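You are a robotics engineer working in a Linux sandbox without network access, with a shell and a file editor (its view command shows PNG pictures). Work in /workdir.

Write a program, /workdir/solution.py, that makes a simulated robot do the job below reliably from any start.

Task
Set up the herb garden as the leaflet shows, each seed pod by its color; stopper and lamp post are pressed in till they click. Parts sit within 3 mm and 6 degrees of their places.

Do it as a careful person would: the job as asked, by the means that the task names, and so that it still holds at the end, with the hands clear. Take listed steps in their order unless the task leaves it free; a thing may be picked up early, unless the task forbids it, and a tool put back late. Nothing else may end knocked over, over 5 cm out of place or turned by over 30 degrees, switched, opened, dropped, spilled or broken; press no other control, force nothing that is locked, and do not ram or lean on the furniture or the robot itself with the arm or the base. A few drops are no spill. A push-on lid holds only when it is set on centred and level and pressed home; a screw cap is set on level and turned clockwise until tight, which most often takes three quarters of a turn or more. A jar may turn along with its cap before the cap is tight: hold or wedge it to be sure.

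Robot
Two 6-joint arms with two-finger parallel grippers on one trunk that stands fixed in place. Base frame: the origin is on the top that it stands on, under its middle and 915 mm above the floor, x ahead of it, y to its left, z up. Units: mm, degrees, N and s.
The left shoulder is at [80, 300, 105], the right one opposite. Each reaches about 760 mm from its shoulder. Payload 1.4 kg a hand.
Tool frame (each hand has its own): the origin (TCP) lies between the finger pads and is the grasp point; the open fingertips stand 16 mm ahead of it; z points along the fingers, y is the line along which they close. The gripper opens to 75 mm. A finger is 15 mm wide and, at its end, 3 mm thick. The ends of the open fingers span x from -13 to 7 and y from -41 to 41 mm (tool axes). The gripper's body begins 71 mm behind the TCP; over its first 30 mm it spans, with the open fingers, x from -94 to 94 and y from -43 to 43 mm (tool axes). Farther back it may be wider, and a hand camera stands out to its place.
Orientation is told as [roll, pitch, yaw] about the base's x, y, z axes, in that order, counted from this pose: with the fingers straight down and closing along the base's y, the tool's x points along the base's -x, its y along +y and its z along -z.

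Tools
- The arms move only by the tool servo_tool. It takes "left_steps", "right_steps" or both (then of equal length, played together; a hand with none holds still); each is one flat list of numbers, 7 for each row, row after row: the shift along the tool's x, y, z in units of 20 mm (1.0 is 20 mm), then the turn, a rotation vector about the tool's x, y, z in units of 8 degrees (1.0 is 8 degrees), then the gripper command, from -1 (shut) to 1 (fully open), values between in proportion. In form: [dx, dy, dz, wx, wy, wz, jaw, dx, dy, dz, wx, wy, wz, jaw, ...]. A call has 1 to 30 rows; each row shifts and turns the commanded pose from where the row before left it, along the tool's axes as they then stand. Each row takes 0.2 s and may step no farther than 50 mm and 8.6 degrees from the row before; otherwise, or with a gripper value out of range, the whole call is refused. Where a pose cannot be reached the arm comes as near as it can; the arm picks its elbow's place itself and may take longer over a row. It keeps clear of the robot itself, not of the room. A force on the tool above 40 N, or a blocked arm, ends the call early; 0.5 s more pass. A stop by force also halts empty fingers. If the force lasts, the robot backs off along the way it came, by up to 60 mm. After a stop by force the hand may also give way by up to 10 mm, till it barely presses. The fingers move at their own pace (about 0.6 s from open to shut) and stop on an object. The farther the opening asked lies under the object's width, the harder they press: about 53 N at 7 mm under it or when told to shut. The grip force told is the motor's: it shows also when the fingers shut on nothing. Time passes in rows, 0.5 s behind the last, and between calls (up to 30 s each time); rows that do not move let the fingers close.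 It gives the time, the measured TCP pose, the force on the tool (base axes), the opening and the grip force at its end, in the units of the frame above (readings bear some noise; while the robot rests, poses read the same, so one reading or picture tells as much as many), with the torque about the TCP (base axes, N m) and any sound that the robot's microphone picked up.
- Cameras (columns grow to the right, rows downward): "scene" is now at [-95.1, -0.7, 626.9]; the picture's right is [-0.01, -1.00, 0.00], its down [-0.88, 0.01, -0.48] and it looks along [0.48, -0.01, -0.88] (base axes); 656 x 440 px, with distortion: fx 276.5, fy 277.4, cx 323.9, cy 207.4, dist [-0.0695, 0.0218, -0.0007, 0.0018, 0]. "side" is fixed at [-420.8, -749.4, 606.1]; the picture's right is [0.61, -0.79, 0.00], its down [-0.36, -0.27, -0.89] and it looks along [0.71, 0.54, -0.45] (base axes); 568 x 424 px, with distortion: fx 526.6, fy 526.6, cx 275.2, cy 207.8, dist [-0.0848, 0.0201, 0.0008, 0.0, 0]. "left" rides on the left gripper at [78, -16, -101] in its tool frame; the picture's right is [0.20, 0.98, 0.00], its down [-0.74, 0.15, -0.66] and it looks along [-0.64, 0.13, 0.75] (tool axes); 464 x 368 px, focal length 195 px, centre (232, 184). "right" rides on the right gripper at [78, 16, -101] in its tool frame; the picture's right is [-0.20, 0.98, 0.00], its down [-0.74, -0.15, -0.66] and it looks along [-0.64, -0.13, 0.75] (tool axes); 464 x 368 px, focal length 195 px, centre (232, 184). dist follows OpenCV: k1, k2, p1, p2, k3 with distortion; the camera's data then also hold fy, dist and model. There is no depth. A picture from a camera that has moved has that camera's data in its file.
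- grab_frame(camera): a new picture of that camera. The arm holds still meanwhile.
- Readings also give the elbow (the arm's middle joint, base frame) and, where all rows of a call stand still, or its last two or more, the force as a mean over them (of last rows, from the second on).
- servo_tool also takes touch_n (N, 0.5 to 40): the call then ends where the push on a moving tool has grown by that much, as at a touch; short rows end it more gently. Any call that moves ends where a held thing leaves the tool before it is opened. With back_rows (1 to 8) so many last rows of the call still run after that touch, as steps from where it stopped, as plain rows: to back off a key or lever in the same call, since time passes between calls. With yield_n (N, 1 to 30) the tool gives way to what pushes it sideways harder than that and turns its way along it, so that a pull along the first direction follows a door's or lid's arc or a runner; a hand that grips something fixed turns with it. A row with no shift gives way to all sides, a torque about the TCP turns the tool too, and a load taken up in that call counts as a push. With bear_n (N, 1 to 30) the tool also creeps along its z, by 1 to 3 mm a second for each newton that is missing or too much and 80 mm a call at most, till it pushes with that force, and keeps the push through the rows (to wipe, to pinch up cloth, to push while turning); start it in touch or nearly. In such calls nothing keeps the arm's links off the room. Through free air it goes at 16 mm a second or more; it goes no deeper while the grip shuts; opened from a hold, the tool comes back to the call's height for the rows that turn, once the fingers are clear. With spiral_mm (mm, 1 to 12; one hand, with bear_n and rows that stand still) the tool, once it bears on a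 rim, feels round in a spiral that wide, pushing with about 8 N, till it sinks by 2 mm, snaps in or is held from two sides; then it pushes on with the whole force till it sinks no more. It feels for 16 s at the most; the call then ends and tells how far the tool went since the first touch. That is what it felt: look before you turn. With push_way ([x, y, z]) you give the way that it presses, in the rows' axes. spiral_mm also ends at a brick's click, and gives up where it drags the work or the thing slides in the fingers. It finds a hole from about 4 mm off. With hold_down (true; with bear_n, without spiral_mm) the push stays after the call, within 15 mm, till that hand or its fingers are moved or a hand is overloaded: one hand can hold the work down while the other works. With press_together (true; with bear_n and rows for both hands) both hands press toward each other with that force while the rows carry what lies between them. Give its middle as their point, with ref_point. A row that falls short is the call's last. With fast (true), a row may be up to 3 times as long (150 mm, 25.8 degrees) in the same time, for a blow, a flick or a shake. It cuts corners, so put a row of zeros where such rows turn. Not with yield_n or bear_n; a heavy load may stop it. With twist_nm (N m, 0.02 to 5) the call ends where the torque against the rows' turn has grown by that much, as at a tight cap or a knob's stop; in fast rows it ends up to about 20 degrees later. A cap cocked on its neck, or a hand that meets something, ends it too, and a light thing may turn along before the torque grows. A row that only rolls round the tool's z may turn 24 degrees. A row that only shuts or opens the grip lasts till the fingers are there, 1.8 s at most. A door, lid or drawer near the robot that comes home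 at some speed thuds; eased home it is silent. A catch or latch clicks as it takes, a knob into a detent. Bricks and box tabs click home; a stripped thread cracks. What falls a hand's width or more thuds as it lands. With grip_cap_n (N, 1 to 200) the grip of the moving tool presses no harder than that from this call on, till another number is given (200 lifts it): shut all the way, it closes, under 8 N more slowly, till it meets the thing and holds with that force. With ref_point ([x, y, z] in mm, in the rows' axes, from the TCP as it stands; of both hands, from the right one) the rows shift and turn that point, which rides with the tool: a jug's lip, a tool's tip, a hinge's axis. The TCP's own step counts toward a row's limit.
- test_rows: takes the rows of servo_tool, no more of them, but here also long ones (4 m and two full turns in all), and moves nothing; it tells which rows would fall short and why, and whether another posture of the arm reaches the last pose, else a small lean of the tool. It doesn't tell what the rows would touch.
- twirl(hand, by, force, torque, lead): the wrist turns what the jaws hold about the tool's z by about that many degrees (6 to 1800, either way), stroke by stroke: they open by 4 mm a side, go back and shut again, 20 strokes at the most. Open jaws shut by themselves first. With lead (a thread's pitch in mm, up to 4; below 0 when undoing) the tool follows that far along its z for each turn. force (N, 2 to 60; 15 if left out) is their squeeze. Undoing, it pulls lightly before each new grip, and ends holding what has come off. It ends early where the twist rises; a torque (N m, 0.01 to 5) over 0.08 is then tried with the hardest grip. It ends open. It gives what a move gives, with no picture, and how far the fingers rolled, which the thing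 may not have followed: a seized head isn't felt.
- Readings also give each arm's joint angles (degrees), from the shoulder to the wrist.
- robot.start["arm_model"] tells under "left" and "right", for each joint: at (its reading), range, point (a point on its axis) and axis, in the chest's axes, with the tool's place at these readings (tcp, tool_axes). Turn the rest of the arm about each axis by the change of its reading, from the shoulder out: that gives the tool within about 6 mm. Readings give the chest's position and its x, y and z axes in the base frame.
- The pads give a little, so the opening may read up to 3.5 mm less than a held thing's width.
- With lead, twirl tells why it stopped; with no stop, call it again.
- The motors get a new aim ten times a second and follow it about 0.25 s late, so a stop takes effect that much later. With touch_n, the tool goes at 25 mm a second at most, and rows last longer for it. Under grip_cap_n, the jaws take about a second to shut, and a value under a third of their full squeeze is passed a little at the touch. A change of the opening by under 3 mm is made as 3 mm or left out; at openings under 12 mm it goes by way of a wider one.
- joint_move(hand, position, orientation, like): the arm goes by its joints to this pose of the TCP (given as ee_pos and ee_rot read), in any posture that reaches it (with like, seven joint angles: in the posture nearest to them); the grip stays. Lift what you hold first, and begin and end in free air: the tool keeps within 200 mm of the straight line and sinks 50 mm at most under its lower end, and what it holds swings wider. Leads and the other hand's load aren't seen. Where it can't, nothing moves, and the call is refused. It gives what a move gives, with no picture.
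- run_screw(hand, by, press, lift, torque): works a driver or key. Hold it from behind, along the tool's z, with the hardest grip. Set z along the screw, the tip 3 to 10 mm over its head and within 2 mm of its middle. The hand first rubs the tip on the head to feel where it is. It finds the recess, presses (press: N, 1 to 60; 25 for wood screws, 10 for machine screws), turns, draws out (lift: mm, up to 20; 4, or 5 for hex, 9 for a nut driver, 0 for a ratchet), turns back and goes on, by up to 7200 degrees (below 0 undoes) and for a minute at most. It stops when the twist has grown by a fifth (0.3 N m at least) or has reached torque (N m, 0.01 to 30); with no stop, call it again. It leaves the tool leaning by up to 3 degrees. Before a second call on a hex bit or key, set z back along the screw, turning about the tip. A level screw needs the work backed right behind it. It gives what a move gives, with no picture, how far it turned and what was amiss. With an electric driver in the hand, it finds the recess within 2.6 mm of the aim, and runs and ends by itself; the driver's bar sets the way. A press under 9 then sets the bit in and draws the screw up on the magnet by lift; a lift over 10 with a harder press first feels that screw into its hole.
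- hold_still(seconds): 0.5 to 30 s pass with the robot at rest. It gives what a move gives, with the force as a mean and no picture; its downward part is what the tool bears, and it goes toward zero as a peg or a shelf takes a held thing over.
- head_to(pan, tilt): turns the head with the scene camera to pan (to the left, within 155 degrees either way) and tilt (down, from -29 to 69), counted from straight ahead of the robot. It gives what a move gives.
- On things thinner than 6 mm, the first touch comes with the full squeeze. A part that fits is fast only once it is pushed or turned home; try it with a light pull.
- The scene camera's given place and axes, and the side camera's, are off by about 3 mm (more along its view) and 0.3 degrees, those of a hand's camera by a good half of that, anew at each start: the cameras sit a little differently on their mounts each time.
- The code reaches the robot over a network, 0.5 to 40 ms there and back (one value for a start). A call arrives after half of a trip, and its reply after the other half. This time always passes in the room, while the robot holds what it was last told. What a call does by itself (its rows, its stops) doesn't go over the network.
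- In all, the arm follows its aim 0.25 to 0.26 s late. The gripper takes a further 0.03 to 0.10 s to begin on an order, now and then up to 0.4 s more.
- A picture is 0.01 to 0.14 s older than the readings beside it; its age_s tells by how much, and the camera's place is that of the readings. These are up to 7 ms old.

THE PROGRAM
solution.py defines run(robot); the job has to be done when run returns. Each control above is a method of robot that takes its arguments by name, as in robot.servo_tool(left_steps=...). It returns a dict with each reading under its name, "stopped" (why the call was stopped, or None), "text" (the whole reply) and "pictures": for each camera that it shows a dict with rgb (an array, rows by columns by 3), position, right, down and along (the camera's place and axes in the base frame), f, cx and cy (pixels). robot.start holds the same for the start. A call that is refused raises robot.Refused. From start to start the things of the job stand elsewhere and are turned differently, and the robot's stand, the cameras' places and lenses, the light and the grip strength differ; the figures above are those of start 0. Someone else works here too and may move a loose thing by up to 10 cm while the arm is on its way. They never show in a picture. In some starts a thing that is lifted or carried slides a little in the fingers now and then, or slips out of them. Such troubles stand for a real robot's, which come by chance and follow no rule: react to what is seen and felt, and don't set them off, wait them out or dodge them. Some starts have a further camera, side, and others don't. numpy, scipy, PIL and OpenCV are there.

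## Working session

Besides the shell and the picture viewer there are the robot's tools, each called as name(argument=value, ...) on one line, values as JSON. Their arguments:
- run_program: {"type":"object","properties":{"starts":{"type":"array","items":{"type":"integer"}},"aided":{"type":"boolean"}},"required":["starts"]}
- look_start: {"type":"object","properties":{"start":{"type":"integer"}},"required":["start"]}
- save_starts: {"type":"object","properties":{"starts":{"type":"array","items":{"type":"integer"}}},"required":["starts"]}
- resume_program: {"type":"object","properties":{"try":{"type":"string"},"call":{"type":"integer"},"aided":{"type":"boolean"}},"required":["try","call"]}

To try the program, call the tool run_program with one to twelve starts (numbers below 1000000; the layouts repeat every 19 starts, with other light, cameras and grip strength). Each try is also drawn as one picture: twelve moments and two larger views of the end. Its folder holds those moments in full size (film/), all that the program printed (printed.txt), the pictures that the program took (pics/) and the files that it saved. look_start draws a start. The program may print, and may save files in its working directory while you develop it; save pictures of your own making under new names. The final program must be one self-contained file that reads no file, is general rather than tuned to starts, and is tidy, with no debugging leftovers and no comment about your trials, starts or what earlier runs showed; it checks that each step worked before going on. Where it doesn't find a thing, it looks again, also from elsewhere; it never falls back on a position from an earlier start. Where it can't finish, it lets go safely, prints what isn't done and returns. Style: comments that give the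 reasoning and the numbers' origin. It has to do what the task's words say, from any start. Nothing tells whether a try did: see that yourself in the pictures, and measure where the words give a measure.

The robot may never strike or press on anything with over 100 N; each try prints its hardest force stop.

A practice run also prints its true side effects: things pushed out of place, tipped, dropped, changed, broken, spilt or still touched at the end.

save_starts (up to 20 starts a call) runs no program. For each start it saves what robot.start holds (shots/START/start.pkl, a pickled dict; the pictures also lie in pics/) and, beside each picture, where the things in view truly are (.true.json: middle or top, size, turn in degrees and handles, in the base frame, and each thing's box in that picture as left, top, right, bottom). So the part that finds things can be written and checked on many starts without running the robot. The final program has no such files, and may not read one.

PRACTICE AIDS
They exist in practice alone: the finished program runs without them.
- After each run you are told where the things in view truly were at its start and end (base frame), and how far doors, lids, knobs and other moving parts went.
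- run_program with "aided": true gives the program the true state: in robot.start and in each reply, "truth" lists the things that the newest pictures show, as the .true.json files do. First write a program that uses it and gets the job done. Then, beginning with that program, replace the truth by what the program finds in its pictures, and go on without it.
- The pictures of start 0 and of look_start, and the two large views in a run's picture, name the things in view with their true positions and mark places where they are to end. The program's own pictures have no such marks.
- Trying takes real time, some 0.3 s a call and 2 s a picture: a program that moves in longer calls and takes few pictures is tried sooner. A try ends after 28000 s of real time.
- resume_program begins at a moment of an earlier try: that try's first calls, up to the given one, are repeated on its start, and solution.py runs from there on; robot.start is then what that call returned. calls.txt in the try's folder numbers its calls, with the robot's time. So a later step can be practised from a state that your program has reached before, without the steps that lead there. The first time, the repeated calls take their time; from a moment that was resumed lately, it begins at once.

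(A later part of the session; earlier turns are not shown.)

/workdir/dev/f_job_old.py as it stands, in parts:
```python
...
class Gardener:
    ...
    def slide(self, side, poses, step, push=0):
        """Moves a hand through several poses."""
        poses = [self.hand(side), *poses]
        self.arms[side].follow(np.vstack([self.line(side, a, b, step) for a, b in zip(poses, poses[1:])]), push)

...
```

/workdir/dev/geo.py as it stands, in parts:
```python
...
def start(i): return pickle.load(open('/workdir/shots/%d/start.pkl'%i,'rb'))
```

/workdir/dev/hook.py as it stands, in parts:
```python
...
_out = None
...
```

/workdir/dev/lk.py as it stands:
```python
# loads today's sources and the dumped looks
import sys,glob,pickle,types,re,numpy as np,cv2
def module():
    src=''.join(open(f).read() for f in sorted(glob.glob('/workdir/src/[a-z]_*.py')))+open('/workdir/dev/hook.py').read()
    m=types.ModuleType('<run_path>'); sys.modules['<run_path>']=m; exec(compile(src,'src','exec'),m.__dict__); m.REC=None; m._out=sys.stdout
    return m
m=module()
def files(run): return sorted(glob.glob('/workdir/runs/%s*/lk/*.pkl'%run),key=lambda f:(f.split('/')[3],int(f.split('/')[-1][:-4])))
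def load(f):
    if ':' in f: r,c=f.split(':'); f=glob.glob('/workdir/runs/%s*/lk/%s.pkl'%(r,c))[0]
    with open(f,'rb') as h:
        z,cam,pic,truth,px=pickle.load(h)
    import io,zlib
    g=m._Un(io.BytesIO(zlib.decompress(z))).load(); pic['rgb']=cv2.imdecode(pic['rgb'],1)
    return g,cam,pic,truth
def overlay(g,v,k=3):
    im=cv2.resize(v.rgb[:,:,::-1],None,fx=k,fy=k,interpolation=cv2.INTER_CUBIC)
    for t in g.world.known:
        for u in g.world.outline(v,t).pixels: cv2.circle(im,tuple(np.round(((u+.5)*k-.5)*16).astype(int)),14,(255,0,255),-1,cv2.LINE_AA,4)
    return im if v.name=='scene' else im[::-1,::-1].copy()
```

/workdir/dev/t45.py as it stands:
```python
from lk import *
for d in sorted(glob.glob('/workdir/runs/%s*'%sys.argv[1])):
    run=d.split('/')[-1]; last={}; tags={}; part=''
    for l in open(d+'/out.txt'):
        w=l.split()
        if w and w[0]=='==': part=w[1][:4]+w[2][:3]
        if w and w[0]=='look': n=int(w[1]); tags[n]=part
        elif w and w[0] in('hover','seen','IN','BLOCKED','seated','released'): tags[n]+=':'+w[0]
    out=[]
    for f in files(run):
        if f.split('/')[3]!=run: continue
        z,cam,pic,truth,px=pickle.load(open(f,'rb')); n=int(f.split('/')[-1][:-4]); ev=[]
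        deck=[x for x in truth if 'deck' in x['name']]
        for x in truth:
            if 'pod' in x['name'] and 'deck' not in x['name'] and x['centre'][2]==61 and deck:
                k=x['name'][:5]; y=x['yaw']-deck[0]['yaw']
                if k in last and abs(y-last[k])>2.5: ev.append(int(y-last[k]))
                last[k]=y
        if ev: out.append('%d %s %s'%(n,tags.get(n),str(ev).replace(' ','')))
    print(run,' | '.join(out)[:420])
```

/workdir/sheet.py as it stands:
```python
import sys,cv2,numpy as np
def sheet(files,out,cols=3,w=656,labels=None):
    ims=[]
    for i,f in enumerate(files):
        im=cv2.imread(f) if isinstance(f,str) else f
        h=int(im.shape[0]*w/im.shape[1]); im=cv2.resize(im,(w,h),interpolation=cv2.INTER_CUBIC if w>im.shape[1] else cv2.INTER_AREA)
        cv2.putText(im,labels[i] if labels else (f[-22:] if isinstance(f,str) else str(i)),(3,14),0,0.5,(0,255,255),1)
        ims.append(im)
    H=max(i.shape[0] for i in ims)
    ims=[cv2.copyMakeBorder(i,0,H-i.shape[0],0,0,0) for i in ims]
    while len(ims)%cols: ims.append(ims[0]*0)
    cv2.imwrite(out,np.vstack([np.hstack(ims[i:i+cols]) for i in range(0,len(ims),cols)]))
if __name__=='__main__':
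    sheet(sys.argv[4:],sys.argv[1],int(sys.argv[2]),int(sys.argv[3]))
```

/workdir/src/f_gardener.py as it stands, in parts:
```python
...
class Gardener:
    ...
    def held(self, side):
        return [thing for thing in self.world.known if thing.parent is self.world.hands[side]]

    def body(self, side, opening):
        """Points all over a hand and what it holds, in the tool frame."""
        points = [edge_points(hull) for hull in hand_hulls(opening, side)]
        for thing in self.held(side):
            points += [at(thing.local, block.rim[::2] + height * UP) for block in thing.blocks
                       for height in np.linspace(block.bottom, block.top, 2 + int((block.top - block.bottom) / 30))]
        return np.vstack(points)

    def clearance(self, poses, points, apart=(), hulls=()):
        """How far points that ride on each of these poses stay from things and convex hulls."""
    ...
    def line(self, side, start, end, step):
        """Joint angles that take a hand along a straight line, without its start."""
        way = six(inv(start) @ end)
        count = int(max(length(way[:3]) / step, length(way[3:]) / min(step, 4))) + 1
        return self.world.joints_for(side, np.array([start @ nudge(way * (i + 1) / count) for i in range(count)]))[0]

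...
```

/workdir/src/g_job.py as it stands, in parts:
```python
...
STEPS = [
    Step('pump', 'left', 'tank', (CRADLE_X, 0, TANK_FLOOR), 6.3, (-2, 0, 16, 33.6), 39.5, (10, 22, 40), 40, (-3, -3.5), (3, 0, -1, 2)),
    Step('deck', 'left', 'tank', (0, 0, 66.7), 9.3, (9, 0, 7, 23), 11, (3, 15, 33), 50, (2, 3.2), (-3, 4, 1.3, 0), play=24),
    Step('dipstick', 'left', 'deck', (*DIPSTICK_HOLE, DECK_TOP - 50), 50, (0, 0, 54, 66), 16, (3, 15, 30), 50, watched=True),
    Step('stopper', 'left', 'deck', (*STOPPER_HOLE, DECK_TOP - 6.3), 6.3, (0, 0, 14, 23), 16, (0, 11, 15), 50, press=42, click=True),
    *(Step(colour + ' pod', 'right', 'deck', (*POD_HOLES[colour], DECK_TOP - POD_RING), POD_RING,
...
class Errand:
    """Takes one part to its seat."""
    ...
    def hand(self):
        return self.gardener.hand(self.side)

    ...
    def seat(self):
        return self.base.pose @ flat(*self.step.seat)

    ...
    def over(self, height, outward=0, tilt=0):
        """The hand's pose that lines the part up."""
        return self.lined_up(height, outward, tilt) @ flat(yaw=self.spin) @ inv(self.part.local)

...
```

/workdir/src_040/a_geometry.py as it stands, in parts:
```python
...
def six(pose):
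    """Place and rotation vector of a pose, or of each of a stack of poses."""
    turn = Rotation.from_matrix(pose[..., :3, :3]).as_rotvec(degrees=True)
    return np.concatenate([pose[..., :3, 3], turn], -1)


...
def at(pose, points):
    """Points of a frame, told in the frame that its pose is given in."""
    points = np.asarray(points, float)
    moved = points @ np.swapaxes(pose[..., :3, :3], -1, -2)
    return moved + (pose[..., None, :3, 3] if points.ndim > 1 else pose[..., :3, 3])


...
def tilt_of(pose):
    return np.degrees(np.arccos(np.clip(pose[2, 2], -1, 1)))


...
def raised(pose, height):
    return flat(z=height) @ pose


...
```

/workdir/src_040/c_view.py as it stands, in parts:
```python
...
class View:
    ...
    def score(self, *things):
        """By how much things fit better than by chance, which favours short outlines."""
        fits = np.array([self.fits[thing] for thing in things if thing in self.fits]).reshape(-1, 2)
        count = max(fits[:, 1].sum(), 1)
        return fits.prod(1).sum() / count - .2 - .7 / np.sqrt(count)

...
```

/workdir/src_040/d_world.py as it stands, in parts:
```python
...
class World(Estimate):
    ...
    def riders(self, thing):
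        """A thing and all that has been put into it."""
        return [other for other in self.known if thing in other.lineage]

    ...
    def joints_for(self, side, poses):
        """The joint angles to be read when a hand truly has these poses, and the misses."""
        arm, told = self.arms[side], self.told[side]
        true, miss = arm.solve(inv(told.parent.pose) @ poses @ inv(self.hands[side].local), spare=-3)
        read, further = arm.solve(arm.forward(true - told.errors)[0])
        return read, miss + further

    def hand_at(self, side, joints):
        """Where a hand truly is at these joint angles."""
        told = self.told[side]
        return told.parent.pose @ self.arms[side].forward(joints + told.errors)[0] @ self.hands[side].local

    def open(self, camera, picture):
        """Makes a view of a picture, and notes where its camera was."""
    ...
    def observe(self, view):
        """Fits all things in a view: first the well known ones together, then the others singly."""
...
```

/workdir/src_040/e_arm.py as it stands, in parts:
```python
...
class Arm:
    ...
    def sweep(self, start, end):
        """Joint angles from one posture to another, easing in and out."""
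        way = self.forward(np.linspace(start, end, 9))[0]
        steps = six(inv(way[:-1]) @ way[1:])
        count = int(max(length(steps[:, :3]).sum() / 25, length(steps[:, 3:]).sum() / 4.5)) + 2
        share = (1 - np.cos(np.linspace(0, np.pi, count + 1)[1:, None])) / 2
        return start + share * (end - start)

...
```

```bash
cd /workdir/dev; python t45.py 041; cd ..; for s in 200 209 210; do grep -h "hangs" runs/041_start$s/out.txt | cut -c1-120; echo; done
```

```text
041_start200 377 domered [5,3,-9,-10,6]
041_start201 
041_start202 
041_start203 335 domeblu [-4,-37] | 486 hoodpos [-7]
041_start204 
041_start205 174 purppod:released [4]
041_start206 
041_start207 
041_start208 631 posttan [-8]
041_start209 388 domegre:BLOCKED [-3]
041_start210 416 domeyel [34]
041_start211 
   hangs [ 0.6  0.4  7.9 -0.1  0.   0. ] [4.  7.  2.5] TRUE [299.0, 95.0] z85 t1 y54
   hangs [ 0.5 -0.1  5.6  0.   0.1 -0. ] [-0.7 -0.4  1.8] TRUE [314.0, 6.0] z82 t0 y69
   hangs [-0.5 -0.1  9.2  0.1  0.1 -0. ] [1.1 1.9 1.4] TRUE [240.0, 109.0] z87 t0 y99
   hangs [ 0.3  0.5  9.6  0.   0.2 -0. ] [2.2 2.5 2.3] TRUE [249.0, 40.0] z87 t1 y114
   hangs [-0.2 -0.7 10.  -0.1  0.   0. ] [1.5 2.  2.1] TRUE [251.0, 41.0] z87 t1 y114
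   hangs [-0.1  0.5  8.2  0.2  0.  -0. ] [1.4 2.4 1.9] TRUE [250.0, 41.0] z86 t1 y114

   hangs [-0.6  0.3  8.7  0.   0.1 -0. ] [2.9 5.2 2.8] TRUE [312.0, 101.0] z86 t0 y60
   hangs [-1.6  0.8  9.4  0.1  0.3 -0. ] [1.6 2.1 1.1] TRUE [335.0, 13.0] z86 t1 y60
   hangs [-0.1  0.4  9.4  0.1  0.1 -0. ] [-0.2  0.1 -0.5] TRUE [336.0, 14.0] z86 t1 y60
   hangs [-1.2  1.2 10.   0.1  0.1 -0. ] [-3.4 -6.9 -2.2] TRUE [251.0, 110.0] z86 t0 y104
   hangs [-3.3  2.2 10.  -3.9 -6.9 -0.2] [-0.5 -0.3  1.2] TRUE [252.0, 110.0] z85 t0 y104
   hangs [-3.1  1.6  6.7  0.   0.2 -0. ] [-2.6 -6.1 -2.4] TRUE [253.0, 113.0] z77 t9 y105
   hangs [-1.6  1.4  7.4 -0.   0.   0. ] [0.5 0.6 2.2] TRUE [252.0, 109.0] z84 t1 y109
   hangs [ -1.6   1.3  10.6  -5.8 -10.4  -0.5] [-3.6 -7.7 -3.1] TRUE [252.0, 110.0] z86 t1 y109
   hangs [ 0.1 -0.3  8.5  0.7  1.2 -0. ] [2.  4.8 1. ] TRUE [253.0, 113.0] z82 t8 y110
   hangs [-0.4  0.8  9.5  0.1  0.  -0. ] [1.9 2.9 2.1] TRUE [269.0, 43.0] z87 t1 y90
   hangs [-1.2  1.5 10.   0.   0.1 -0. ] [1.4 1.7 2. ] TRUE [286.0, -26.0] z87 t1 y104
   hangs [-0.2  1.   9.6 -0.1 -0.  -0. ] [-0.2  0.1  1.9] TRUE [286.0, -25.0] z87 t1 y105

   hangs [-1.5  0.4  9.9  0.2  0.1 -0. ] [4.5 7.3 2.5] TRUE [313.0, 89.0] z87 t0 y79
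   hangs [-0.5 -0.1  8.6  0.1 -0.1  0. ] [4.7 7.3 2.8] TRUE [313.0, 90.0] z85 t0 y79
   hangs [-1.  -0.7  9.7  0.2  0.2 -0. ] [4.2 5.  2. ] TRUE [322.0, 0.0] z87 t0 y66
   hangs [-0.6 -0.3  7.6  0.   0.1 -0. ] [3.6 6.9 2.4] TRUE [256.0, 109.0] z85 t0 y96
   hangs [-2.   0.3  6.8  0.3  0.4 -0. ] [3.4 5.1 1.5] TRUE [262.0, 38.0] z84 t1 y81
   hangs [-0.1 -0.3 10.   0.1 -0.2  0. ] [3.2 5.1 1.3] TRUE [263.0, 39.0] z87 t0 y81
   hangs [-1.2  0.   9.1  0.   0.1 -0. ] [1.1 1.3 2.3] TRUE [268.0, -32.0] z86 t1 y96
```

```bash
cd /workdir; for s in 202 203; do echo "--- $s"; awk '/== hood/{p=1} p' runs/041_start$s/out.txt | grep -v "^   glide" | head -48 | cut -c1-150; done
```

```text
--- 202
== hood post
   travel left [289.9 299.8 300. ] room 18 at 0 [ 2.  -2.3 -0.8  0.2 -0.6  0.3]
   plan cost 1.8 lean 45 back 0 turn 0 spin 0
   travel right [ 390.7 -416.4  104.7] room 18 at 120 [ 0.9 -0.6  2.8 -0.1  0.3 -0.1]
   look 471 right  | all 0.68
   look 473 right  | all 0.70
   width 29.6
   look 477 right  | all 0.68
   in hand [-1.3  0.4 -0.8 -0.3 -0.2  0. ]
   look 479 right hood 0.64 | all 0.64
   watch cost 16.5 room 29 range 171
   travel left [387.6 106.5 249. ] room 18 at 0 [-1.7  2.5  2.7 -0.3 -0.3  0.5]
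   travel right [258.9  36.8 269.3] room 6 at 260 [ 6.9 -1.5  1.7  0.4  2.  -1.4]
   look 483 left hood 0.48 | all 0.50
      weigh hand -0.17 -> 0.13
   look 484 right post 0.23 hood 0.53 | all 0.39
   hover [-5.8 -3.4 47.2  2.5 -4.8  1.9] [ 0.3 -4.2 -4.5] TRUE [278.0, 37.0] z224 t7 y11
   look 486 left hood 0.42 | all 0.48
   look 487 right post 0.05 hood 0.55 | all 0.28
   seen [-4.2  4.  29.2  2.5 -7.9  1.1] [0.9 5.4 2.2] TRUE [277.0, 39.0] z202 t8 y9
   touch [-4.1 -3.2 28.   4.1 -8.1  0.1] [0.5 3.8 1.4] 
   down [-3.3 -1.8 20.   3.4 -7.3  0.2] [-1.2  0.8  0.7] 
   slid [ 0.2  4.1 17.8  3.4 -7.   0.6] [-1.1 -3.3 -3.6] 
   righted [-6.2  2.3 -0.6 -0.3  2.   0.7] [-1.3 -4.3 -5.1] 
   sunk [-0.8 -1.2 12.7 -0.2  0.2  0. ] [-1.3 -3.6 -5.3] 
   IN [-0.8 -1.2 12.7 -0.2  0.2  0. ] [-1.3 -3.6 -5.3] 
   down [ 0.7  0.9  5.1  0.1 -0.1 -0. ] [0.6 6.2 2.6] 
   down [ 1.1  2.  -1.   0.1 -0.1 -0. ] [0.4 6.1 2.3] 
   pressed [-14.9  -3.4 -23.9  -2.3   4.9   1.2] [-0.2 -0.1 -0.3] 
   eased [-15.   -3.5 -23.6  -2.3   4.9   1.2] [-0.2  1.3  0.1] 
      weigh hand 0.00 -> 0.07
   look 501 left hood 0.39 | all 0.41
   look 502 right tank -0.03 mat 0.15 deck 0.16 stopper 0.04 post -0.14 hood 0.51 purple 0.07 blue -0.13 | all 0.15
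   seated [-17.3  -3.4 -19.9  -2.    6.5   1.3] [-0.2  1.3  0.1] TRUE [268.0, 33.0] z166 t5 y9
   look 506 left hood 0.08 | all 0.33
   look 507 right tank -0.01 deck -0.04 hood 0.03 | all 0.09
   UNSEEN [-17.1  -2.6 -19.8  -2.1   6.6   1.5] [-1.2 -6.  -4.9] TRUE [271.0, 38.0] z103 t0 y10 sc-0.24
   watch cost 8.2 room 56 range 152
   travel right [205.   55.4 284.1] room 18 at 0 [-5.2 -4.1 -2.5  0.6 -2.  -0.4]
   look 509 left hood 0.10 | all 0.32
   look 510 right post 0.02 hood 0.06 | all 0.21
   UNSEEN [-17.   -2.1 -19.7  -2.2   6.6   1.6] [-0.5  1.1 -1.7] TRUE [271.0, 38.0] z103 t0 y10 sc-0.21
   watch cost 11.9 room 69 range 183
   travel right [219.7  13.7 310.7] room 18 at 0 [-5.8 -3.3 -3.5  1.  -1.6 -0.2]
   look 512 left hood 0.11 | all 0.33
   look 513 right post -0.05 hood 0.02 | all 0.18
   UNSEEN [-16.9  -1.7 -19.6  -2.3   6.6   1.7] [2.1 2.5 4.3] TRUE [271.0, 38.0] z103 t0 y10 sc-0.25
!! TROUBLE it does not sit right
--- 203
== hood post
   travel left [290.  300.1 300. ] room 18 at 260 [-0.8  0.4 -0.7  0.1 -0.1  0. ]
   plan cost 3.4 lean 50 back 0 turn 0 spin 0
   travel right [ 413.1 -420.7  104. ] room 18 at 150 [ 2.   0.4  1.5  0.3  0.1 -0.2]
   look 474 right  | all 0.70
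   look 476 right  | all 0.70
   width 29.4
   look 480 right  | all 0.68
   in hand [-2.1 -0.3 -1.3 -0.1  0.1 -0.2]
   look 482 right hood 0.64 | all 0.64
   watch cost 10.8 room 29 range 166
   travel left [379.  103.  228.4] room 18 at 0 [-1.2 -2.7  0.9  0.5  0.1  0.2]
   travel right [245.4  40.9 267.4] room -9 at 220 [ 8.   1.6 -1.2 -0.3  1.1 -0.3]
      weigh hand 0.08 -> 0.14
   look 486 left board 0.24 hood 0.51 | all 0.39
   look 487 right post 0.01 hood 0.57 | all 0.30
   hover [-8.9  0.  44.   3.7 -7.1  1.5] [ 1.4 -5.2 -6.1] TRUE [266.0, 46.0] z223 t8 y9
   look 489 left hood 0.51 | all 0.40
   look 490 right post -0.00 hood 0.57 | all 0.30
   seen [-7.2 -5.1 32.2  3.1 -6.9  0.2] [-0.8  3.9  1.9] TRUE [266.0, 43.0] z212 t7 y8
   touch [-4.  -2.8 26.3  4.  -8.   0.1] [-1.5  4.3  1.2] 
   down [-5.8 -6.  17.2  2.  -6.9  0.4] [ 0.  -2.9 -3.5] 
   slid [-1.7  3.1 16.9  3.4 -6.9  0.4] [-0.7 -5.1 -5. ] 
   righted [-5.8  1.3 -2.5 -0.6  2.1  0.7] [-1.2 -5.4 -5.8] 
   sunk [-0.  -2.  10.7 -0.6  0.  -0.2] [ 0.1 -3.5 -4.3] 
   IN [-0.  -2.  10.7 -0.6  0.  -0.2] [ 0.1 -3.5 -4.3] 
   down [-1.   1.6 -1.8  0.3  0.3  0.2] [0.  5.5 1.9] 
   pressed [-16.6  -3.5 -26.1  -2.5   5.4   1.5] [-0.3  0.2  0.2] 
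   eased [-17.1  -4.7 -27.6  -2.9   5.5   1.5] [ 0.4  0.6 -1.2] 
   look 502 left hood 0.46 | all 0.37
      weigh tank -0.08 -> 0.34
   look 503 right hood 0.50 | all 0.56
   seated [-43.  -39.  -29.1  -1.9   6.7 -13.3] [ 0.4  0.6 -1.2] TRUE [259.0, 41.0] z163 t6 y9
   look 507 left hood 0.01 | all 0.34
   look 508 right hood 0.05 blue 0.16 | all 0.24
   UNSEEN [-43.1 -38.7 -29.3  -1.9   6.8 -13.2] [ 0.2 -5.6 -4.1] TRUE [255.0, 37.0] z104 t0 y8 sc-0.21
   watch cost 9.0 room 50 range 150
   travel right [198.4  72.3 263.9] room 18 at 0 [-0.1 -2.5 -2.6  0.4 -1.3 -0.4]
   look 510 left hood 0.00 | all 0.32
   look 511 right hood -0.04 | all 0.30
   UNSEEN [-43.4 -38.6 -29.4  -2.    6.7 -13.3] [-3.1 -4.1 -5. ] TRUE [255.0, 37.0] z104 t0 y8 sc-0.30
   watch cost 9.8 room 31 range 181
   travel right [233.1  53.  310.5] room 18 at 0 [-2.  -4.7 -4.5  1.9 -1.4 -0.4]
   look 513 left hood 0.03 | all 0.34
   look 514 right hood 0.03 | all 0.29
   UNSEEN [-43.3 -38.6 -29.3  -2.1   6.7 -13.3] [2.1 3.9 4.8] TRUE [255.0, 37.0] z104 t0 y8 sc-0.23
!! TROUBLE it does not sit right
   travel left [290.  300.1 300. ] room 18 at 260 [-2.6  0.8  2.8 -0.1 -0.4 -0.4]
```

```bash
cd /workdir/dev; cat > t60.py <<'E'
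from lk import *
# true tank pose vs belief at each look, printed where either changes
for run in sys.argv[1:]:
    d=glob.glob('/workdir/runs/%s*'%run)[0]; tags={}; part=''
    for l in open(d+'/out.txt'):
        w=l.split()
        if w and w[0]=='==': part=w[1][:4]+w[2][:3]
        if w and w[0]=='look': n=int(w[1]); tags[n]=part+' '+w[2]
        elif w and w[0] in('hover','seen','IN','BLOCKED','seated','released','turned'): tags[n]+=':'+w[0]
    last=None; print(run)
    for f in files(run):
        z,cam,pic,truth,px=pickle.load(open(f,'rb')); n=int(f.split('/')[-1][:-4])
        t=[x for x in truth if 'tank' in x['name']]
        if t:
            now=np.array([*t[0]['centre'][:2],t[0]['yaw']+90])
            if last is None or abs(now-last).max()>2.5: print('  ',n,tags.get(n),now); last=now
E
python t60.py 041_start202 041_start203 041_start208; cd ..; for s in 202 203; do echo "--- $s"; grep "   turn " runs/041_start$s/out.txt;  awk '/== post/{p=1} /== hood/{p=0} p' runs/041_start$s/out.txt | grep -v "^   glide" | tail -22 | cut -c1-150; done
```

```text
041_start202
   9  scene [274.  44.  -8.]
   51 decktan left:turned [263.  41.   9.]
   471 hoodpos right [260.  40.  11.]
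   483 hoodpos left [269.  60.  21.]
041_start203
   9  scene [258.  47.  -5.]
   51 decktan left:turned [252.  47.   8.]
   486 hoodpos left [264.  73.  22.]
041_start208
   9  scene [298.  46.  -7.]
   54 decktan left:turned [289.  43.   8.]
   447 posttan right [283.  38.   5.]
   464 posttan right [285.  36.   2.]
--- 202
   turn -8 by 18 cost 4.9 from 44.8
   turn -8 by 20 cost 5.4 from 46.3
   hover [ 3.5  0.  62.6 -4.6 -8.9 -0.5] [ 2.9 -3.3  3. ] 
   look 444 right post 0.53 | all 0.55
   look 445 left post 0.52 | all 0.56
   seen [ 3.4 -3.7 48.4 -4.6 -8.8  0.4] [ 3.2 -4.   3. ] 
   touch [ 3.5 -3.2 41.2 -5.  -9.3  0.2] [ 2.1 -4.8  3. ] 
   down [ 1.3 -3.8 39.9 -5.1 -8.9 -0.1] [ 0.8 -3.4  7.3] 
   slid [-2.2  0.4 37.3 -5.  -8.6 -0.2] [ 3.2 -3.8  1.9] 
   righted [-3.8  1.5 23.9  1.2  1.  -0.2] [-2.6  3.4 -4.7] 
   sunk [-2.4  0.5 26.8  0.1  0.2 -0.2] [ 2.6 -5.2  2.9] 
   IN [-2.4  0.5 26.8  0.1  0.2 -0.2] [ 2.6 -5.2  2.9] 
   down [-0.1  0.4 14.9  0.4 -0.3 -0.2] [ 1.3 -2.9  2.4] 
   down [ 0.5 -0.   9.9 -0.4 -0.6 -0.1] [ 2.1 -4.5  5. ] 
   wiggled [-4.6  2.3  0.4  1.5  1.5  2.6] [-2.7  6.  -3.6] 
   pressed [-4.6  2.1 -0.   1.5  1.5  2.6] [-2.3  4.4 -0.1] 
   pressed [-5.9  2.8 -0.9  1.6  1.7  2.6] [-1.8  2.7  6.1] 
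   pressed [-7.6  3.5 -1.9  1.8  2.   2.4] [-1.   1.3 12. ] 
   pressed [-8.6  4.1 -3.1  1.9  2.2  2.3] [-0.8  1.6 17.3] 
   pressed [-10.4   6.5  -8.6   2.8   2.8   2.3] [-0.8  2.4 20.9] 
      text: heard: snap
   pressed [-11.4   8.  -10.8   3.2   3.1   2.4] [-0.   1.4 28.1] 
   eased [-4.7  2.7 -0.7  1.7  1.5  2.5] [-0.5  0.1  1.6] 
## call 468 t 2669
--- 203
   turn -4 by 16 cost 7.2 from 39.2
   turn -4 by 16 cost 7.5 from 40.1
   travel left [295.6  61.5 232.7] room 18 at 260 [3.6 0.2 0.5 0.5 0.7 0.9]
   look 449 right post 0.52 | all 0.48
   look 450 left post 0.56 | all 0.62
   hover [-4.8 -4.3 66.9 -4.9 -8.1 -1.7] [ 2.8 -3.4  3.2] 
   look 452 right post 0.48 | all 0.46
   look 453 left post 0.54 | all 0.60
   seen [ 3.7  1.1 50.  -4.9 -8.5  0.4] [ 1.7 -3.9  2.7] 
   touch [ 1.7 -0.8 40.  -4.5 -8.8 -0.9] [ 1.7 -4.   3.1] 
   down [ 1.5 -1.2 39.1 -4.7 -8.8 -0.4] [ 0.6 -2.9  6.8] 
   slid [ 0.3  0.7 35.  -4.9 -9.1  0.2] [ 4.8 -4.7  2.8] 
   righted [-1.5  1.6 23.5 -0.2  0.6 -0.3] [-2.4  2.6 -4. ] 
   sunk [-0.5  0.3 24.6 -0.1 -0.3  0.1] [-1.5  4.3 -4.4] 
   IN [-0.5  0.3 24.6 -0.1 -0.3  0.1] [-1.5  4.3 -4.4] 
   down [ 0.   0.4 13.6 -0.1  0.4 -0.6] [ 1.2 -3.7  2.7] 
   down [-0.3 -0.2  2.5  0.  -0.1 -0.2] [ 4.1 -3.9  2.8] 
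   down [-0.1 -0.1  1.8 -0.5 -0.3 -0. ] [ 0.9 -4.3  5.7] 
   pressed [-0.5  0.5  1.4 -0.4 -0.3 -0. ] [ 1.8 -3.7  7.8] 
   pressed [-1.   1.3  0.7 -0.2 -0.2 -0. ] [ 1.6 -2.2 10.9] 
      text: heard: snap
   pressed [-1.   1.8 -1.5 -0.1 -0.1 -0.2] [ 0.9 -1.8 15.2] 
   eased [ 2.  -1.1  0.6 -0.7 -0.7 -0.2] [ 1.7 -3.6  3.4] 
## call 471 t 2654
```

```bash
cd /workdir; cat dev/crop.py; python dev/crop.py 041_start202 3 464 0,0,464,368 483 484 486 487 501 502 && ls -la v/a.png
```

```text
import sys,cv2,glob,os,pickle,numpy as np
sys.path[:0]=['/workdir']
from sheet import sheet
# crop.py RUN cols width x0,y0,x1,y1(in 0..1) calls...
if os.path.exists('/workdir/v/a.png'): os.remove('/workdir/v/a.png')
b=[float(v) for v in sys.argv[4].split(',')];ims=[];L=[];run=sys.argv[1]
for c in sys.argv[5:]:
    if ':' in c: run,c=c.split(':')
    d='/workdir/runs/'+run; d=d if os.path.isdir(d) else glob.glob(d+'*')[0]
    c=min((int(f[:-4]) for f in os.listdir(d+'/lk')),key=lambda n:abs(n-int(c)-.1));L.append(str(c))
    z,cam,p,truth,px=pickle.load(open('%s/lk/%d.pkl'%(d,c),'rb'))
    im=cv2.resize(cv2.imdecode(p['rgb'],1)[:,:,::-1],None,fx=4,fy=4,interpolation=cv2.INTER_CUBIC)
    for u in px: cv2.circle(im,tuple(np.round(((u+.5)*4-.5)*16).astype(int)),16,(255,0,255),-1,cv2.LINE_AA,4)
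    if cam!='scene': im=im[::-1,::-1]
    H,W=im.shape[:2];ims.append(im[int(b[1]*H):int(b[3]*H),int(b[0]*W):int(b[2]*W)].copy())
sheet(ims,'/workdir/v/a.png',int(sys.argv[2]),int(sys.argv[3]),L)
-rw-r--r-- 1 agent agent 1690681 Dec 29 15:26 v/a.png
```

View /workdir/v/a.png

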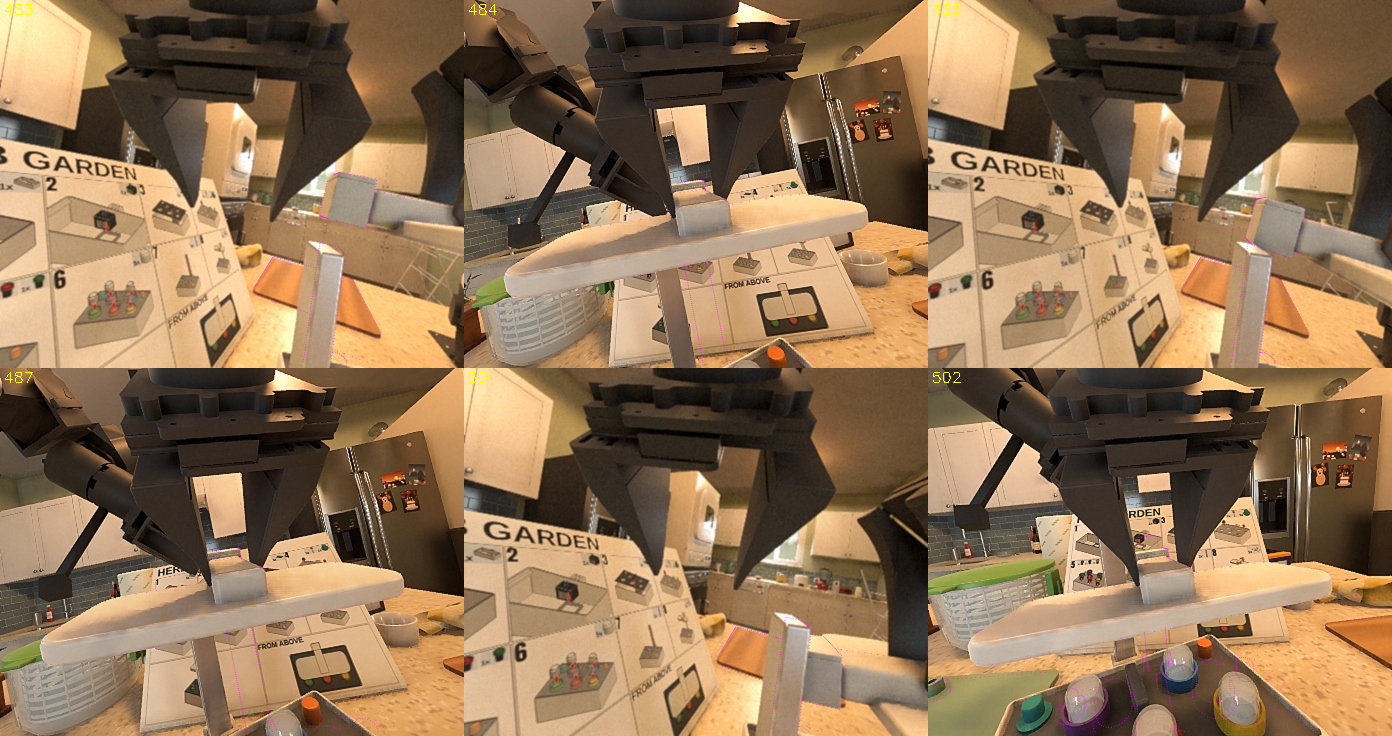

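```bash
cd /workdir/dev; cat > t61.py <<'E'
from lk import *
from lk import m
g,cam,pic,truth=load(sys.argv[1]); w=g.world; side='right'
v=w.open(cam,pic); w.observe(v)
e=m.Errand(g,m.STEPS[-1]); e.part=g.held('right')[0]; e.grip=np.eye(4)
step=e.step
hover=e.over(max(step.entry+25,m.TANK_TOP+20-e.seat[2,3]),step.slide[0],1)
arm=g.arms[side]; start=g.hand(side); goal=hover
points=g.body(side,arm.width)[::2]
print('post',w['post'].place,'start',m.six(start),'goal',goal[:3,3])
for height in (0,180,220,260,300,340,380):
    up=g.line(side,start,m.raised(start,max(height-start[2,3],0)),15)
    above=m.raised(goal,max(height-goal[2,3],0))
    j,miss=w.joints_for(side,above)
    across=arm.sweep(up[-1],j); poses=w.hand_at(side,across)
    room=g.clearance(poses,points)
    k=room.argmin()
    print(height,'miss %.1f'%miss,'room %.0f'%room.min(),k,len(room),'at',poses[k][:3,3],'lean %.0f'%(180-m.tilt_of(poses[k])),'low %.0f'%m.at(poses,points)[...,2].min(),'j',j)
E
python t61.py 041_start202:479; python t61.py 041_start203:482; cd ..; grep -h "travel" runs/041*/out.txt runs/038*/out.txt runs/037*/out.txt | grep -v "room 18" | awk '{print $2, $0}' | cut -c1-110 | sed 's/\[[^]]*\]$//' | sort | awk '{$1="";print}' | head -70
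```

```text
post [333.3  54.   34.7] start [ 382.1 -410.7   69.7   -3.8  136.7    2.7] goal [258.9  36.8 269.3]
0 miss 0.0 room -3 15 24 at [359.3 -52.8 211.2] lean 44 low 37 j [ 73.4   6.5  73.4  65.6 134.9  51.1]
180 miss 0.0 room 4 14 22 at [345.4 -52.  241.1] lean 44 low 147 j [ 73.4   6.5  73.4  65.6 134.9  51.1]
220 miss 0.0 room 5 14 22 at [344.4 -53.  249.5] lean 44 low 184 j [ 73.4   6.5  73.4  65.6 134.9  51.1]
260 miss 0.0 room 6 14 22 at [344.  -53.3 257.8] lean 44 low 211 j [ 73.4   6.5  73.4  65.6 134.9  51.1]
300 miss 0.0 room 36 14 22 at [344.  -53.2 290.6] lean 44 low 247 j [ 73.3  10.4  61.   74.1 134.9  51.1]
340 miss 1.2 room 76 14 22 at [344.4 -52.8 330.5] lean 45 low 288 j [ 73.3  17.3  41.1  85.5 134.9  50. ]
380 miss 15.3 room 111 13 22 at [364.1 -81.3 362.7] lean 51 low 326 j [ 77.   17.5  36.2  85.5 145.6  53.7]
post [321.9  57.5  34.6] start [ 403.2 -417.6   65.5    4.1  131.2   -0.8] goal [245.4  40.9 267.4]
0 miss 0.0 room 0 20 26 at [288.7  17.9 243.1] lean 55 low 34 j [ 79.8   4.1  79.3  62.7 142.7  62.8]
180 miss 0.0 room -2 15 24 at [350.  -49.4 231.8] lean 48 low 146 j [ 79.8   4.1  79.3  62.7 142.7  62.8]
220 miss 0.0 room -4 15 23 at [335.8 -34.6 244.4] lean 49 low 177 j [ 79.8   4.1  79.3  62.7 142.7  62.8]
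260 miss 0.0 room -0 15 23 at [335.6 -34.9 252.2] lean 49 low 202 j [ 79.8   4.1  79.3  62.7 142.7  62.8]
300 miss 0.0 room 33 14 23 at [355.4 -59.4 284. ] lean 47 low 239 j [ 79.8   7.5  67.4  71.2 142.7  62.8]
340 miss 0.0 room 73 14 23 at [355.5 -59.2 324.3] lean 47 low 279 j [ 79.8  14.7  47.2  84.1 142.7  62.7]
380 miss 14.4 room 114 14 23 at [357.9 -57.7 365.1] lean 51 low 324 j [ 80.   16.7  35.5  85.5 142.7  57.1]
 travel right [245.4 40.9 267.4] room -9 at 220
 travel right [258.9 36.8 269.3] room 6 at 260
 travel right [278.7 27.3 268.9] room 8 at 300
 travel right [319. 34.1 269.8] room 16 at 300
 travel right [320.1 39. 271.4] room 11 at 260
```

```bash
cd /workdir/dev; nproc; cat > t62.py <<'E'
from lk import *
import multiprocessing as mp, io
# per-eye agreement at the hover looks
def one(a):
    f,tag,base=a; m._out=io.StringIO()
    g,cam,pic,truth=load(f); w=g.world; v=w.open(cam,pic); w.observe(v)
    r=w.riders(w['tank']); b=w[base]
    cnt=sum(v.fits[t][1] for t in r if t in v.fits)
    return f.split('/')[3][4:],f.split('/')[-1][:-4],tag,cam,v.score(*r),cnt,*v.fits.get(b,(np.nan,0)),'weigh' in m._out.getvalue()
jobs=[]
for run in sys.argv[1:]:
  for d in sorted(glob.glob('/workdir/runs/%s*'%run)):
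    pend=[]
    for l in open(d+'/out.txt'):
        w=l.split()
        if not w: continue
        if w[0]=='==': part=w[1] if 'pod' not in w[2] else w[1]; base=' '.join(w[2:]) if w[2]!='pod' else w[3]; part='pod' if w[2]=='pod' else part
        if w[0]=='look': pend.append(int(w[1]))
        elif w[0]=='hover':
            jobs+=[(d+'/lk/%d.pkl'%n,part,base) for n in pend]; pend=[]
        elif w[0]!='weigh': pend=[]
with mp.Pool(6) as p: R=p.map(one,jobs)
pickle.dump(R,open('t62.pkl','wb'))
for key in sorted({(r[2],r[3]) for r in R}):
    S=[r for r in R if (r[2],r[3])==key]; A=np.array([r[4:8] for r in S],float)
    print(key,len(S),'score',np.round(np.percentile(A[:,0],[0,5,50]),2).tolist(),'count',np.percentile(A[:,1],[0,50]).round().tolist(),'base',np.round(np.nanpercentile(A[:,2],[0,5,50]),2).tolist(),'basecount',np.percentile(A[:,3],[0,50]).round().tolist(),'weighs',sum(r[8] for r in S))
for r in R:
    if r[4]<.1 or r[6]<.3 and r[7]>15 or r[8]: print(r[:4],'%.2f %d %.2f %d %d'%r[4:])
E
time python t62.py 041 037 2>&1 | tail -70
```

```text
2
('deck', 'left') 25 score [-0.9, -0.9, 0.29] count [0.0, 28.0] base [0.32, 0.59, 0.63] basecount [0.0, 28.0] weighs 2
('deck', 'scene') 5 score [0.37, 0.38, 0.43] count [46.0, 47.0] base [0.67, 0.68, 0.73] basecount [46.0, 47.0] weighs 0
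('dipstick', 'left') 33 score [0.31, 0.33, 0.38] count [191.0, 264.0] base [0.5, 0.53, 0.6] basecount [90.0, 158.0] weighs 0
('dipstick', 'right') 33 score [0.07, 0.15, 0.26] count [15.0, 201.0] base [0.4, 0.43, 0.54] basecount [0.0, 134.0] weighs 0
('dome', 'right') 133 score [0.37, 0.38, 0.41] count [299.0, 490.0] base [0.51, 0.58, 0.68] basecount [58.0, 67.0] weighs 0
('hood', 'left') 20 score [0.08, 0.1, 0.22] count [81.0, 236.0] base [0.37, 0.38, 0.47] basecount [72.0, 117.0] weighs 2
('hood', 'right') 20 score [-0.27, -0.07, 0.26] count [67.0, 77.0] base [0.01, 0.21, 0.53] basecount [67.0, 72.0] weighs 1
('pod', 'right') 120 score [0.34, 0.36, 0.42] count [301.0, 426.0] base [0.52, 0.54, 0.61] basecount [59.0, 212.0] weighs 1
('post', 'left') 32 score [-0.9, -0.9, 0.36] count [0.0, 110.0] base [0.38, 0.39, 0.61] basecount [0.0, 70.0] weighs 1
('post', 'right') 32 score [0.05, 0.17, 0.25] count [46.0, 217.0] base [0.32, 0.35, 0.51] basecount [7.0, 51.0] weighs 5
('pump', 'left') 28 score [0.32, 0.33, 0.35] count [151.0, 152.0] base [0.58, 0.59, 0.61] basecount [151.0, 152.0] weighs 2
('pump', 'right') 1 score [0.23, 0.23, 0.23] count [74.0, 74.0] base [0.51, 0.51, 0.51] basecount [74.0, 74.0] weighs 0
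('stopper', 'left') 27 score [0.36, 0.37, 0.39] count [401.0, 485.0] base [0.59, 0.6, 0.62] basecount [321.0, 374.0] weighs 0
('stopper', 'right') 2 score [0.32, 0.32, 0.33] count [367.0, 404.0] base [0.52, 0.52, 0.54] basecount [227.0, 265.0] weighs 0
('start202', '483', 'hood', 'left') 0.18 94 0.46 86 1
('start202', '484', 'hood', 'right') -0.06 68 0.23 68 1
('start203', '486', 'hood', 'left') 0.08 160 0.49 110 0
('start203', '487', 'hood', 'right') -0.27 78 0.01 78 0
('start205', '420', 'post', 'right') 0.05 46 0.77 7 0
('start206', '66', 'deck', 'left') -0.90 0 nan 0 0
('start206', '80', 'deck', 'left') -0.90 0 nan 0 0
('start208', '447', 'post', 'right') 0.25 277 0.40 64 1
('start208', '448', 'post', 'left') -0.90 0 nan 0 0
('start208', '465', 'post', 'left') -0.90 0 nan 0 0
('start208', '482', 'post', 'left') -0.90 0 nan 0 0
('start208', '499', 'post', 'left') -0.90 0 nan 0 0
('start208', '515', 'post', 'right') 0.20 263 0.43 63 1
('start208', '516', 'post', 'left') -0.90 0 nan 0 0
('start208', '535', 'post', 'right') 0.24 235 0.53 58 1
('start208', '536', 'post', 'left') -0.90 0 nan 0 0
('start208', '566', 'post', 'right') 0.17 137 0.32 47 1
('start208', '567', 'post', 'left') -0.90 0 nan 0 0
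('start208', '584', 'post', 'left') -0.90 0 nan 0 0
('start208', '599', 'post', 'right') 0.27 205 0.47 67 1
('start208', '600', 'post', 'left') -0.90 0 nan 0 0
('start208', '616', 'post', 'left') -0.90 0 nan 0 0
('start208', '654', 'post', 'left') 0.41 137 0.58 68 1
('start209', '122', 'dipstick', 'right') 0.07 19 nan 0 0
('start210', '158', 'pod', 'right') 0.41 473 0.62 336 1
('start211', '24', 'pump', 'left') 0.35 153 0.60 153 1
('start111', '76', 'deck', 'left') -0.90 0 nan 0 0
('start114', '24', 'pump', 'left') 0.38 151 0.63 151 1
('start115', '64', 'deck', 'left') 0.33 28 0.66 28 1
('start116', '76', 'deck', 'left') -0.01 28 0.32 28 1
('start117', '66', 'deck', 'left') -0.90 0 nan 0 0
('start117', '510', 'hood', 'left') 0.26 208 0.55 136 1
real	6m25.019s
user	12m23.326s
sys	0m13.342s
```

```bash
cd /workdir; awk '/== post/{p=1} /== hood/{p=0} p' runs/041_start208/out.txt | grep -v "^   glide\|touch \|  down \|hover\|watch cost\|travel right\|wiggled\|righted\|sunk\|pressed\|eased" | cut -c1-125 | sed -n '1,62p;135,160p'
```

```text
== post tank
   plan cost 1.4 lean 30 back 0 turn 0 spin 0
   travel left [357.9 458.5 239.2] room 18 at 0 [-1.9 -0.5  1.5  0.  -0.2  0.3]
   look 403 left  | all 0.51
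   look 405 left  | all 0.52
   width 23.2
   look 409 left  | all 0.49
   in hand [-0.4  0.3 -1.4 -0.1 -0.4 -0.1]
   look 411 left post 0.52 | all 0.49
   travel left [334.7  59.5 225.2] room 18 at 260 [ 1.1  2.7 -1.   0.   0.6  0.2]
   look 414 right dome -0.04 post 0.49 | all 0.49
   look 415 left post 0.46 | all 0.49
   look 417 right dome -0.04 post 0.49 | all 0.48
   look 418 left post 0.51 | all 0.52
   seen [-0.9  2.4 56.5 -5.1 -8.8  0.6] [ 0.1 -4.   5.7] 
   slid [ 10.4  -1.6  52.6  -6.2 -11.5   0. ] [ 1.1 -0.1 14.8] 
   travel left [340.6  60.5 225.9] room 18 at 220 [-1.  -0.4  9.1 -0.9 -0.8 -0.2]
   look 431 right post 0.45 | all 0.50
   look 432 left post 0.45 | all 0.47
      weigh post -0.13 -> 0.17
   look 434 right post 0.44 | all 0.51
   look 435 left post 0.51 | all 0.53
   seen [-0.8  1.9 49.2 -4.6 -3.4  2.3] [ 4.8 -3.5  4.8] 
   slid [  7.9  -6.8  49.7  -6.4 -10.7  -0.4] [ 7.5 -4.9  8.8] 
   travel left [339.4  59.  227.4] room 18 at 220 [ 0.6  0.1  3.3  0.1  0.6 -1.2]
      weigh tank 0.18 -> 0.25
   look 447 right deck 0.22 post 0.54 | all 0.51
   look 448 left post 0.54 | all 0.54
   look 450 right deck 0.25 post 0.56 | all 0.51
   look 451 left post 0.58 | all 0.58
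   seen [ 3.   7.8 53.  -4.6 -8.2  2.9] [ 1.8 -1.6  4.8] 
   slid [ 10.4   0.9  51.9  -6.  -11.3   1.1] [ 7.3 -2.6  8.7] 
   travel left [333.5  48.8 226.6] room 18 at 220 [ 3.  -0.1  1.6 -0.1  0.6 -0.1]
   look 464 right post 0.41 | all 0.46
   look 465 left post 0.61 | all 0.61
   look 467 right post 0.44 | all 0.47
   look 468 left post 0.61 | all 0.61
   seen [  2.8  -5.7  55.3  -5.7 -10.   -0.1] [-0.6  1.4  5.7] 
   slid [  6.6  -9.5  53.6  -7.7 -11.1   0.4] [ 3.  -0.7  8.1] 
   travel left [333.9  45.6 231. ] room 18 at 260 [10.1 -5.4 -0.1  1.8  2.   0.1]
   look 481 right post 0.44 | all 0.46
   look 482 left post 0.59 | all 0.59
   look 484 right post 0.51 | all 0.46
   look 485 left post 0.60 | all 0.60
   seen [-4.6 -8.2 52.9 -6.5 -8.1 -0.1] [ 0.7 -0.9  3.5] 
   slid [  2.4 -11.8  50.7  -8.2 -10.5   0. ] [ 2.6 -2.6  9. ] 
   travel left [334.3  45.  233.6] room 18 at 260 [12.8 -1.4  1.5  0.8  2.1  1. ]
   look 498 right deck 0.21 post 0.55 | all 0.47
   look 499 left post 0.60 | all 0.60
      weigh post 0.07 -> 0.27
   look 501 right post 0.54 | all 0.47
   look 502 left post 0.59 | all 0.59
   seen [-12.   -1.   53.4  -4.6  -4.6  -0.8] [-1.3 -1.3  6.1] 
   slid [ 10.9  -4.9  52.4  -7.7 -11.3   2.2] [ 4.5 -0.5  9. ] 
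   travel left [335.9  43.6 232.1] room 18 at 260 [10.4 -1.5  4.3  0.3  1.2 -0.2]
      weigh post -0.05 -> 0.12
   look 515 right post 0.39 | all 0.42
   look 516 left post 0.67 | all 0.67
      weigh post -0.15 -> 0.22
   look 518 right mat 0.17 post 0.49 | all 0.43
   look 519 left post 0.52 | all 0.52
   seen [-22.3  -3.2  43.3  -5.6  -5.2  -2.1] [-1.3 -1.2  6.3] 
      text: stops so far: 1
      text: stops so far: 1
      text: stops so far: 1
      text: stops so far: 1
      text: stops so far: 1
   slid [-23.1   1.   46.1  -6.5   0.1  -3.5] [ 3.3 -5.3  0.9] 
      text: stops so far: 1
      text: stops so far: 1
      text: stops so far: 1
   travel left [339.   43.3 238.7] room 18 at 260 [ 0.9  3.  -0.5  2.7  7.8  0. ]
   look 615 right post 0.52 | all 0.50
   look 616 left post 0.67 | all 0.67
      text: stops so far: 1
   look 618 right post 0.51 | all 0.51
   look 619 left post 0.65 | all 0.65
   seen [-14.1   3.6  50.   -4.3  -1.8  -1.7] [0.8 0.  2.2] 
      text: stops so far: 1
      text: stops so far: 1
      text: stops so far: 1
      text: stops so far: 1
      text: stops so far: 1
      text: stops so far: 1
      text: stops so far: 1
      text: stops so far: 1
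   slid [-21.5  -1.4  42.4  -4.6  -0.8  -2.9] [ 3.1 -4.6  3.1] 
      text: stops so far: 1
```

```bash
cd /workdir; python dev/crop.py 041_start208 3 464 0,0,1,1 414 415 417 418 481 482 && ls -la v/a.png; awk '/== post/{p=1} /== hood/{p=0} p' runs/041_start208/out.txt | sed -n '12,36p' | cut -c1-130
```

```text
-rw-r--r-- 1 agent agent 1578832 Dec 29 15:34 v/a.png
   glide [-0.2  0.9  2.7  0.2  0.3 -0.1] [-4.  -2.2 -4.4]
   look 411 left post 0.52 | all 0.49
   watch cost 16.6 room 43 range 299
   travel right [ 319.2 -136.5   99.3] room 18 at 120 [ 1.3  2.3 -0.2 -0.   0.5 -0. ]
   travel left [334.7  59.5 225.2] room 18 at 260 [ 1.1  2.7 -1.   0.   0.6  0.2]
   look 414 right dome -0.04 post 0.49 | all 0.49
   look 415 left post 0.46 | all 0.49
   hover [-2.2  0.3 64.8 -4.4 -8.8  0.3] [ 2.5 -3.3  3.3] 
   glide [-0.1  4.  -6.1 -0.2  0.2 -0.3] [ 0.1 -4.   5.7]
   look 417 right dome -0.04 post 0.49 | all 0.48
   look 418 left post 0.51 | all 0.52
   seen [-0.9  2.4 56.5 -5.1 -8.8  0.6] [ 0.1 -4.   5.7] 
   glide [-1.5  3.7 -7.  -0.1  0.1 -0.3] [-1.8 -1.1  8.9]
   glide [-3.1  2.7 -6.9  0.2 -0.4 -0.1] [-1.4 -0.6 10. ]
   glide [-4.4  2.8 -7.   0.4 -0.9 -0.3] [-1.6 -0.6 12.9]
   glide [-4.7  2.9 -6.4  0.2 -1.  -0.4] [-2.2  0.3 12.6]
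   glide [-10.2   1.1  -8.4   0.6  -2.2  -0.8] [-3.2  1.2 14.2]
   touch [ 10.5  -3.1  54.4  -6.  -11.1   0.4] [-3.2  1.2 14.2] 
   glide [-9.2  2.1 -7.6  0.6 -2.2 -0.6] [-0.9  1.4 15.5]
   down [ 10.3  -1.8  52.6  -5.9 -11.2   0.3] [-0.9  1.4 15.5] 
   glide [-11.2   0.2  -6.2   1.   -2.5  -0.6] [ 1.1 -0.1 14.8]
   slid [ 10.4  -1.6  52.6  -6.2 -11.5   0. ] [ 1.1 -0.1 14.8] 
   glide [-0.9  0.3  0.8 -0.1 -0.5 -0.2] [-2.2  3.5 -0.7]
   watch cost 19.1 room 63 range 293
   travel right [ 324.8 -130.1  140.9] room 18 at 120 [-0.9 -0.1 -0.1  0.1 -0.1  0.3]
```

View /workdir/v/a.png

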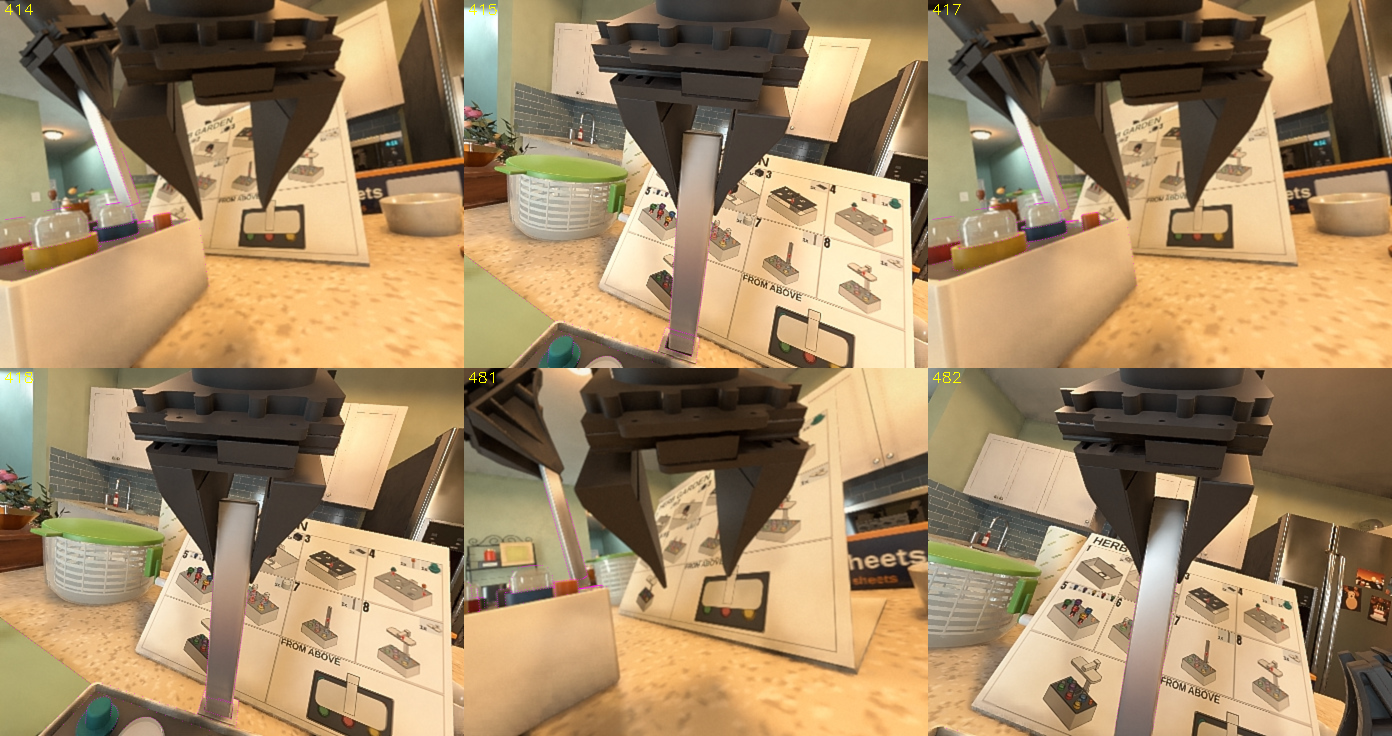

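```bash
cd /workdir; python dev/crop.py 041_start208 5 280 .38,.25,.62,1 405 409 411 415 418 && ls -la v/a.png
```

```text
-rw-r--r-- 1 agent agent 1263048 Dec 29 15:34 v/a.png
```

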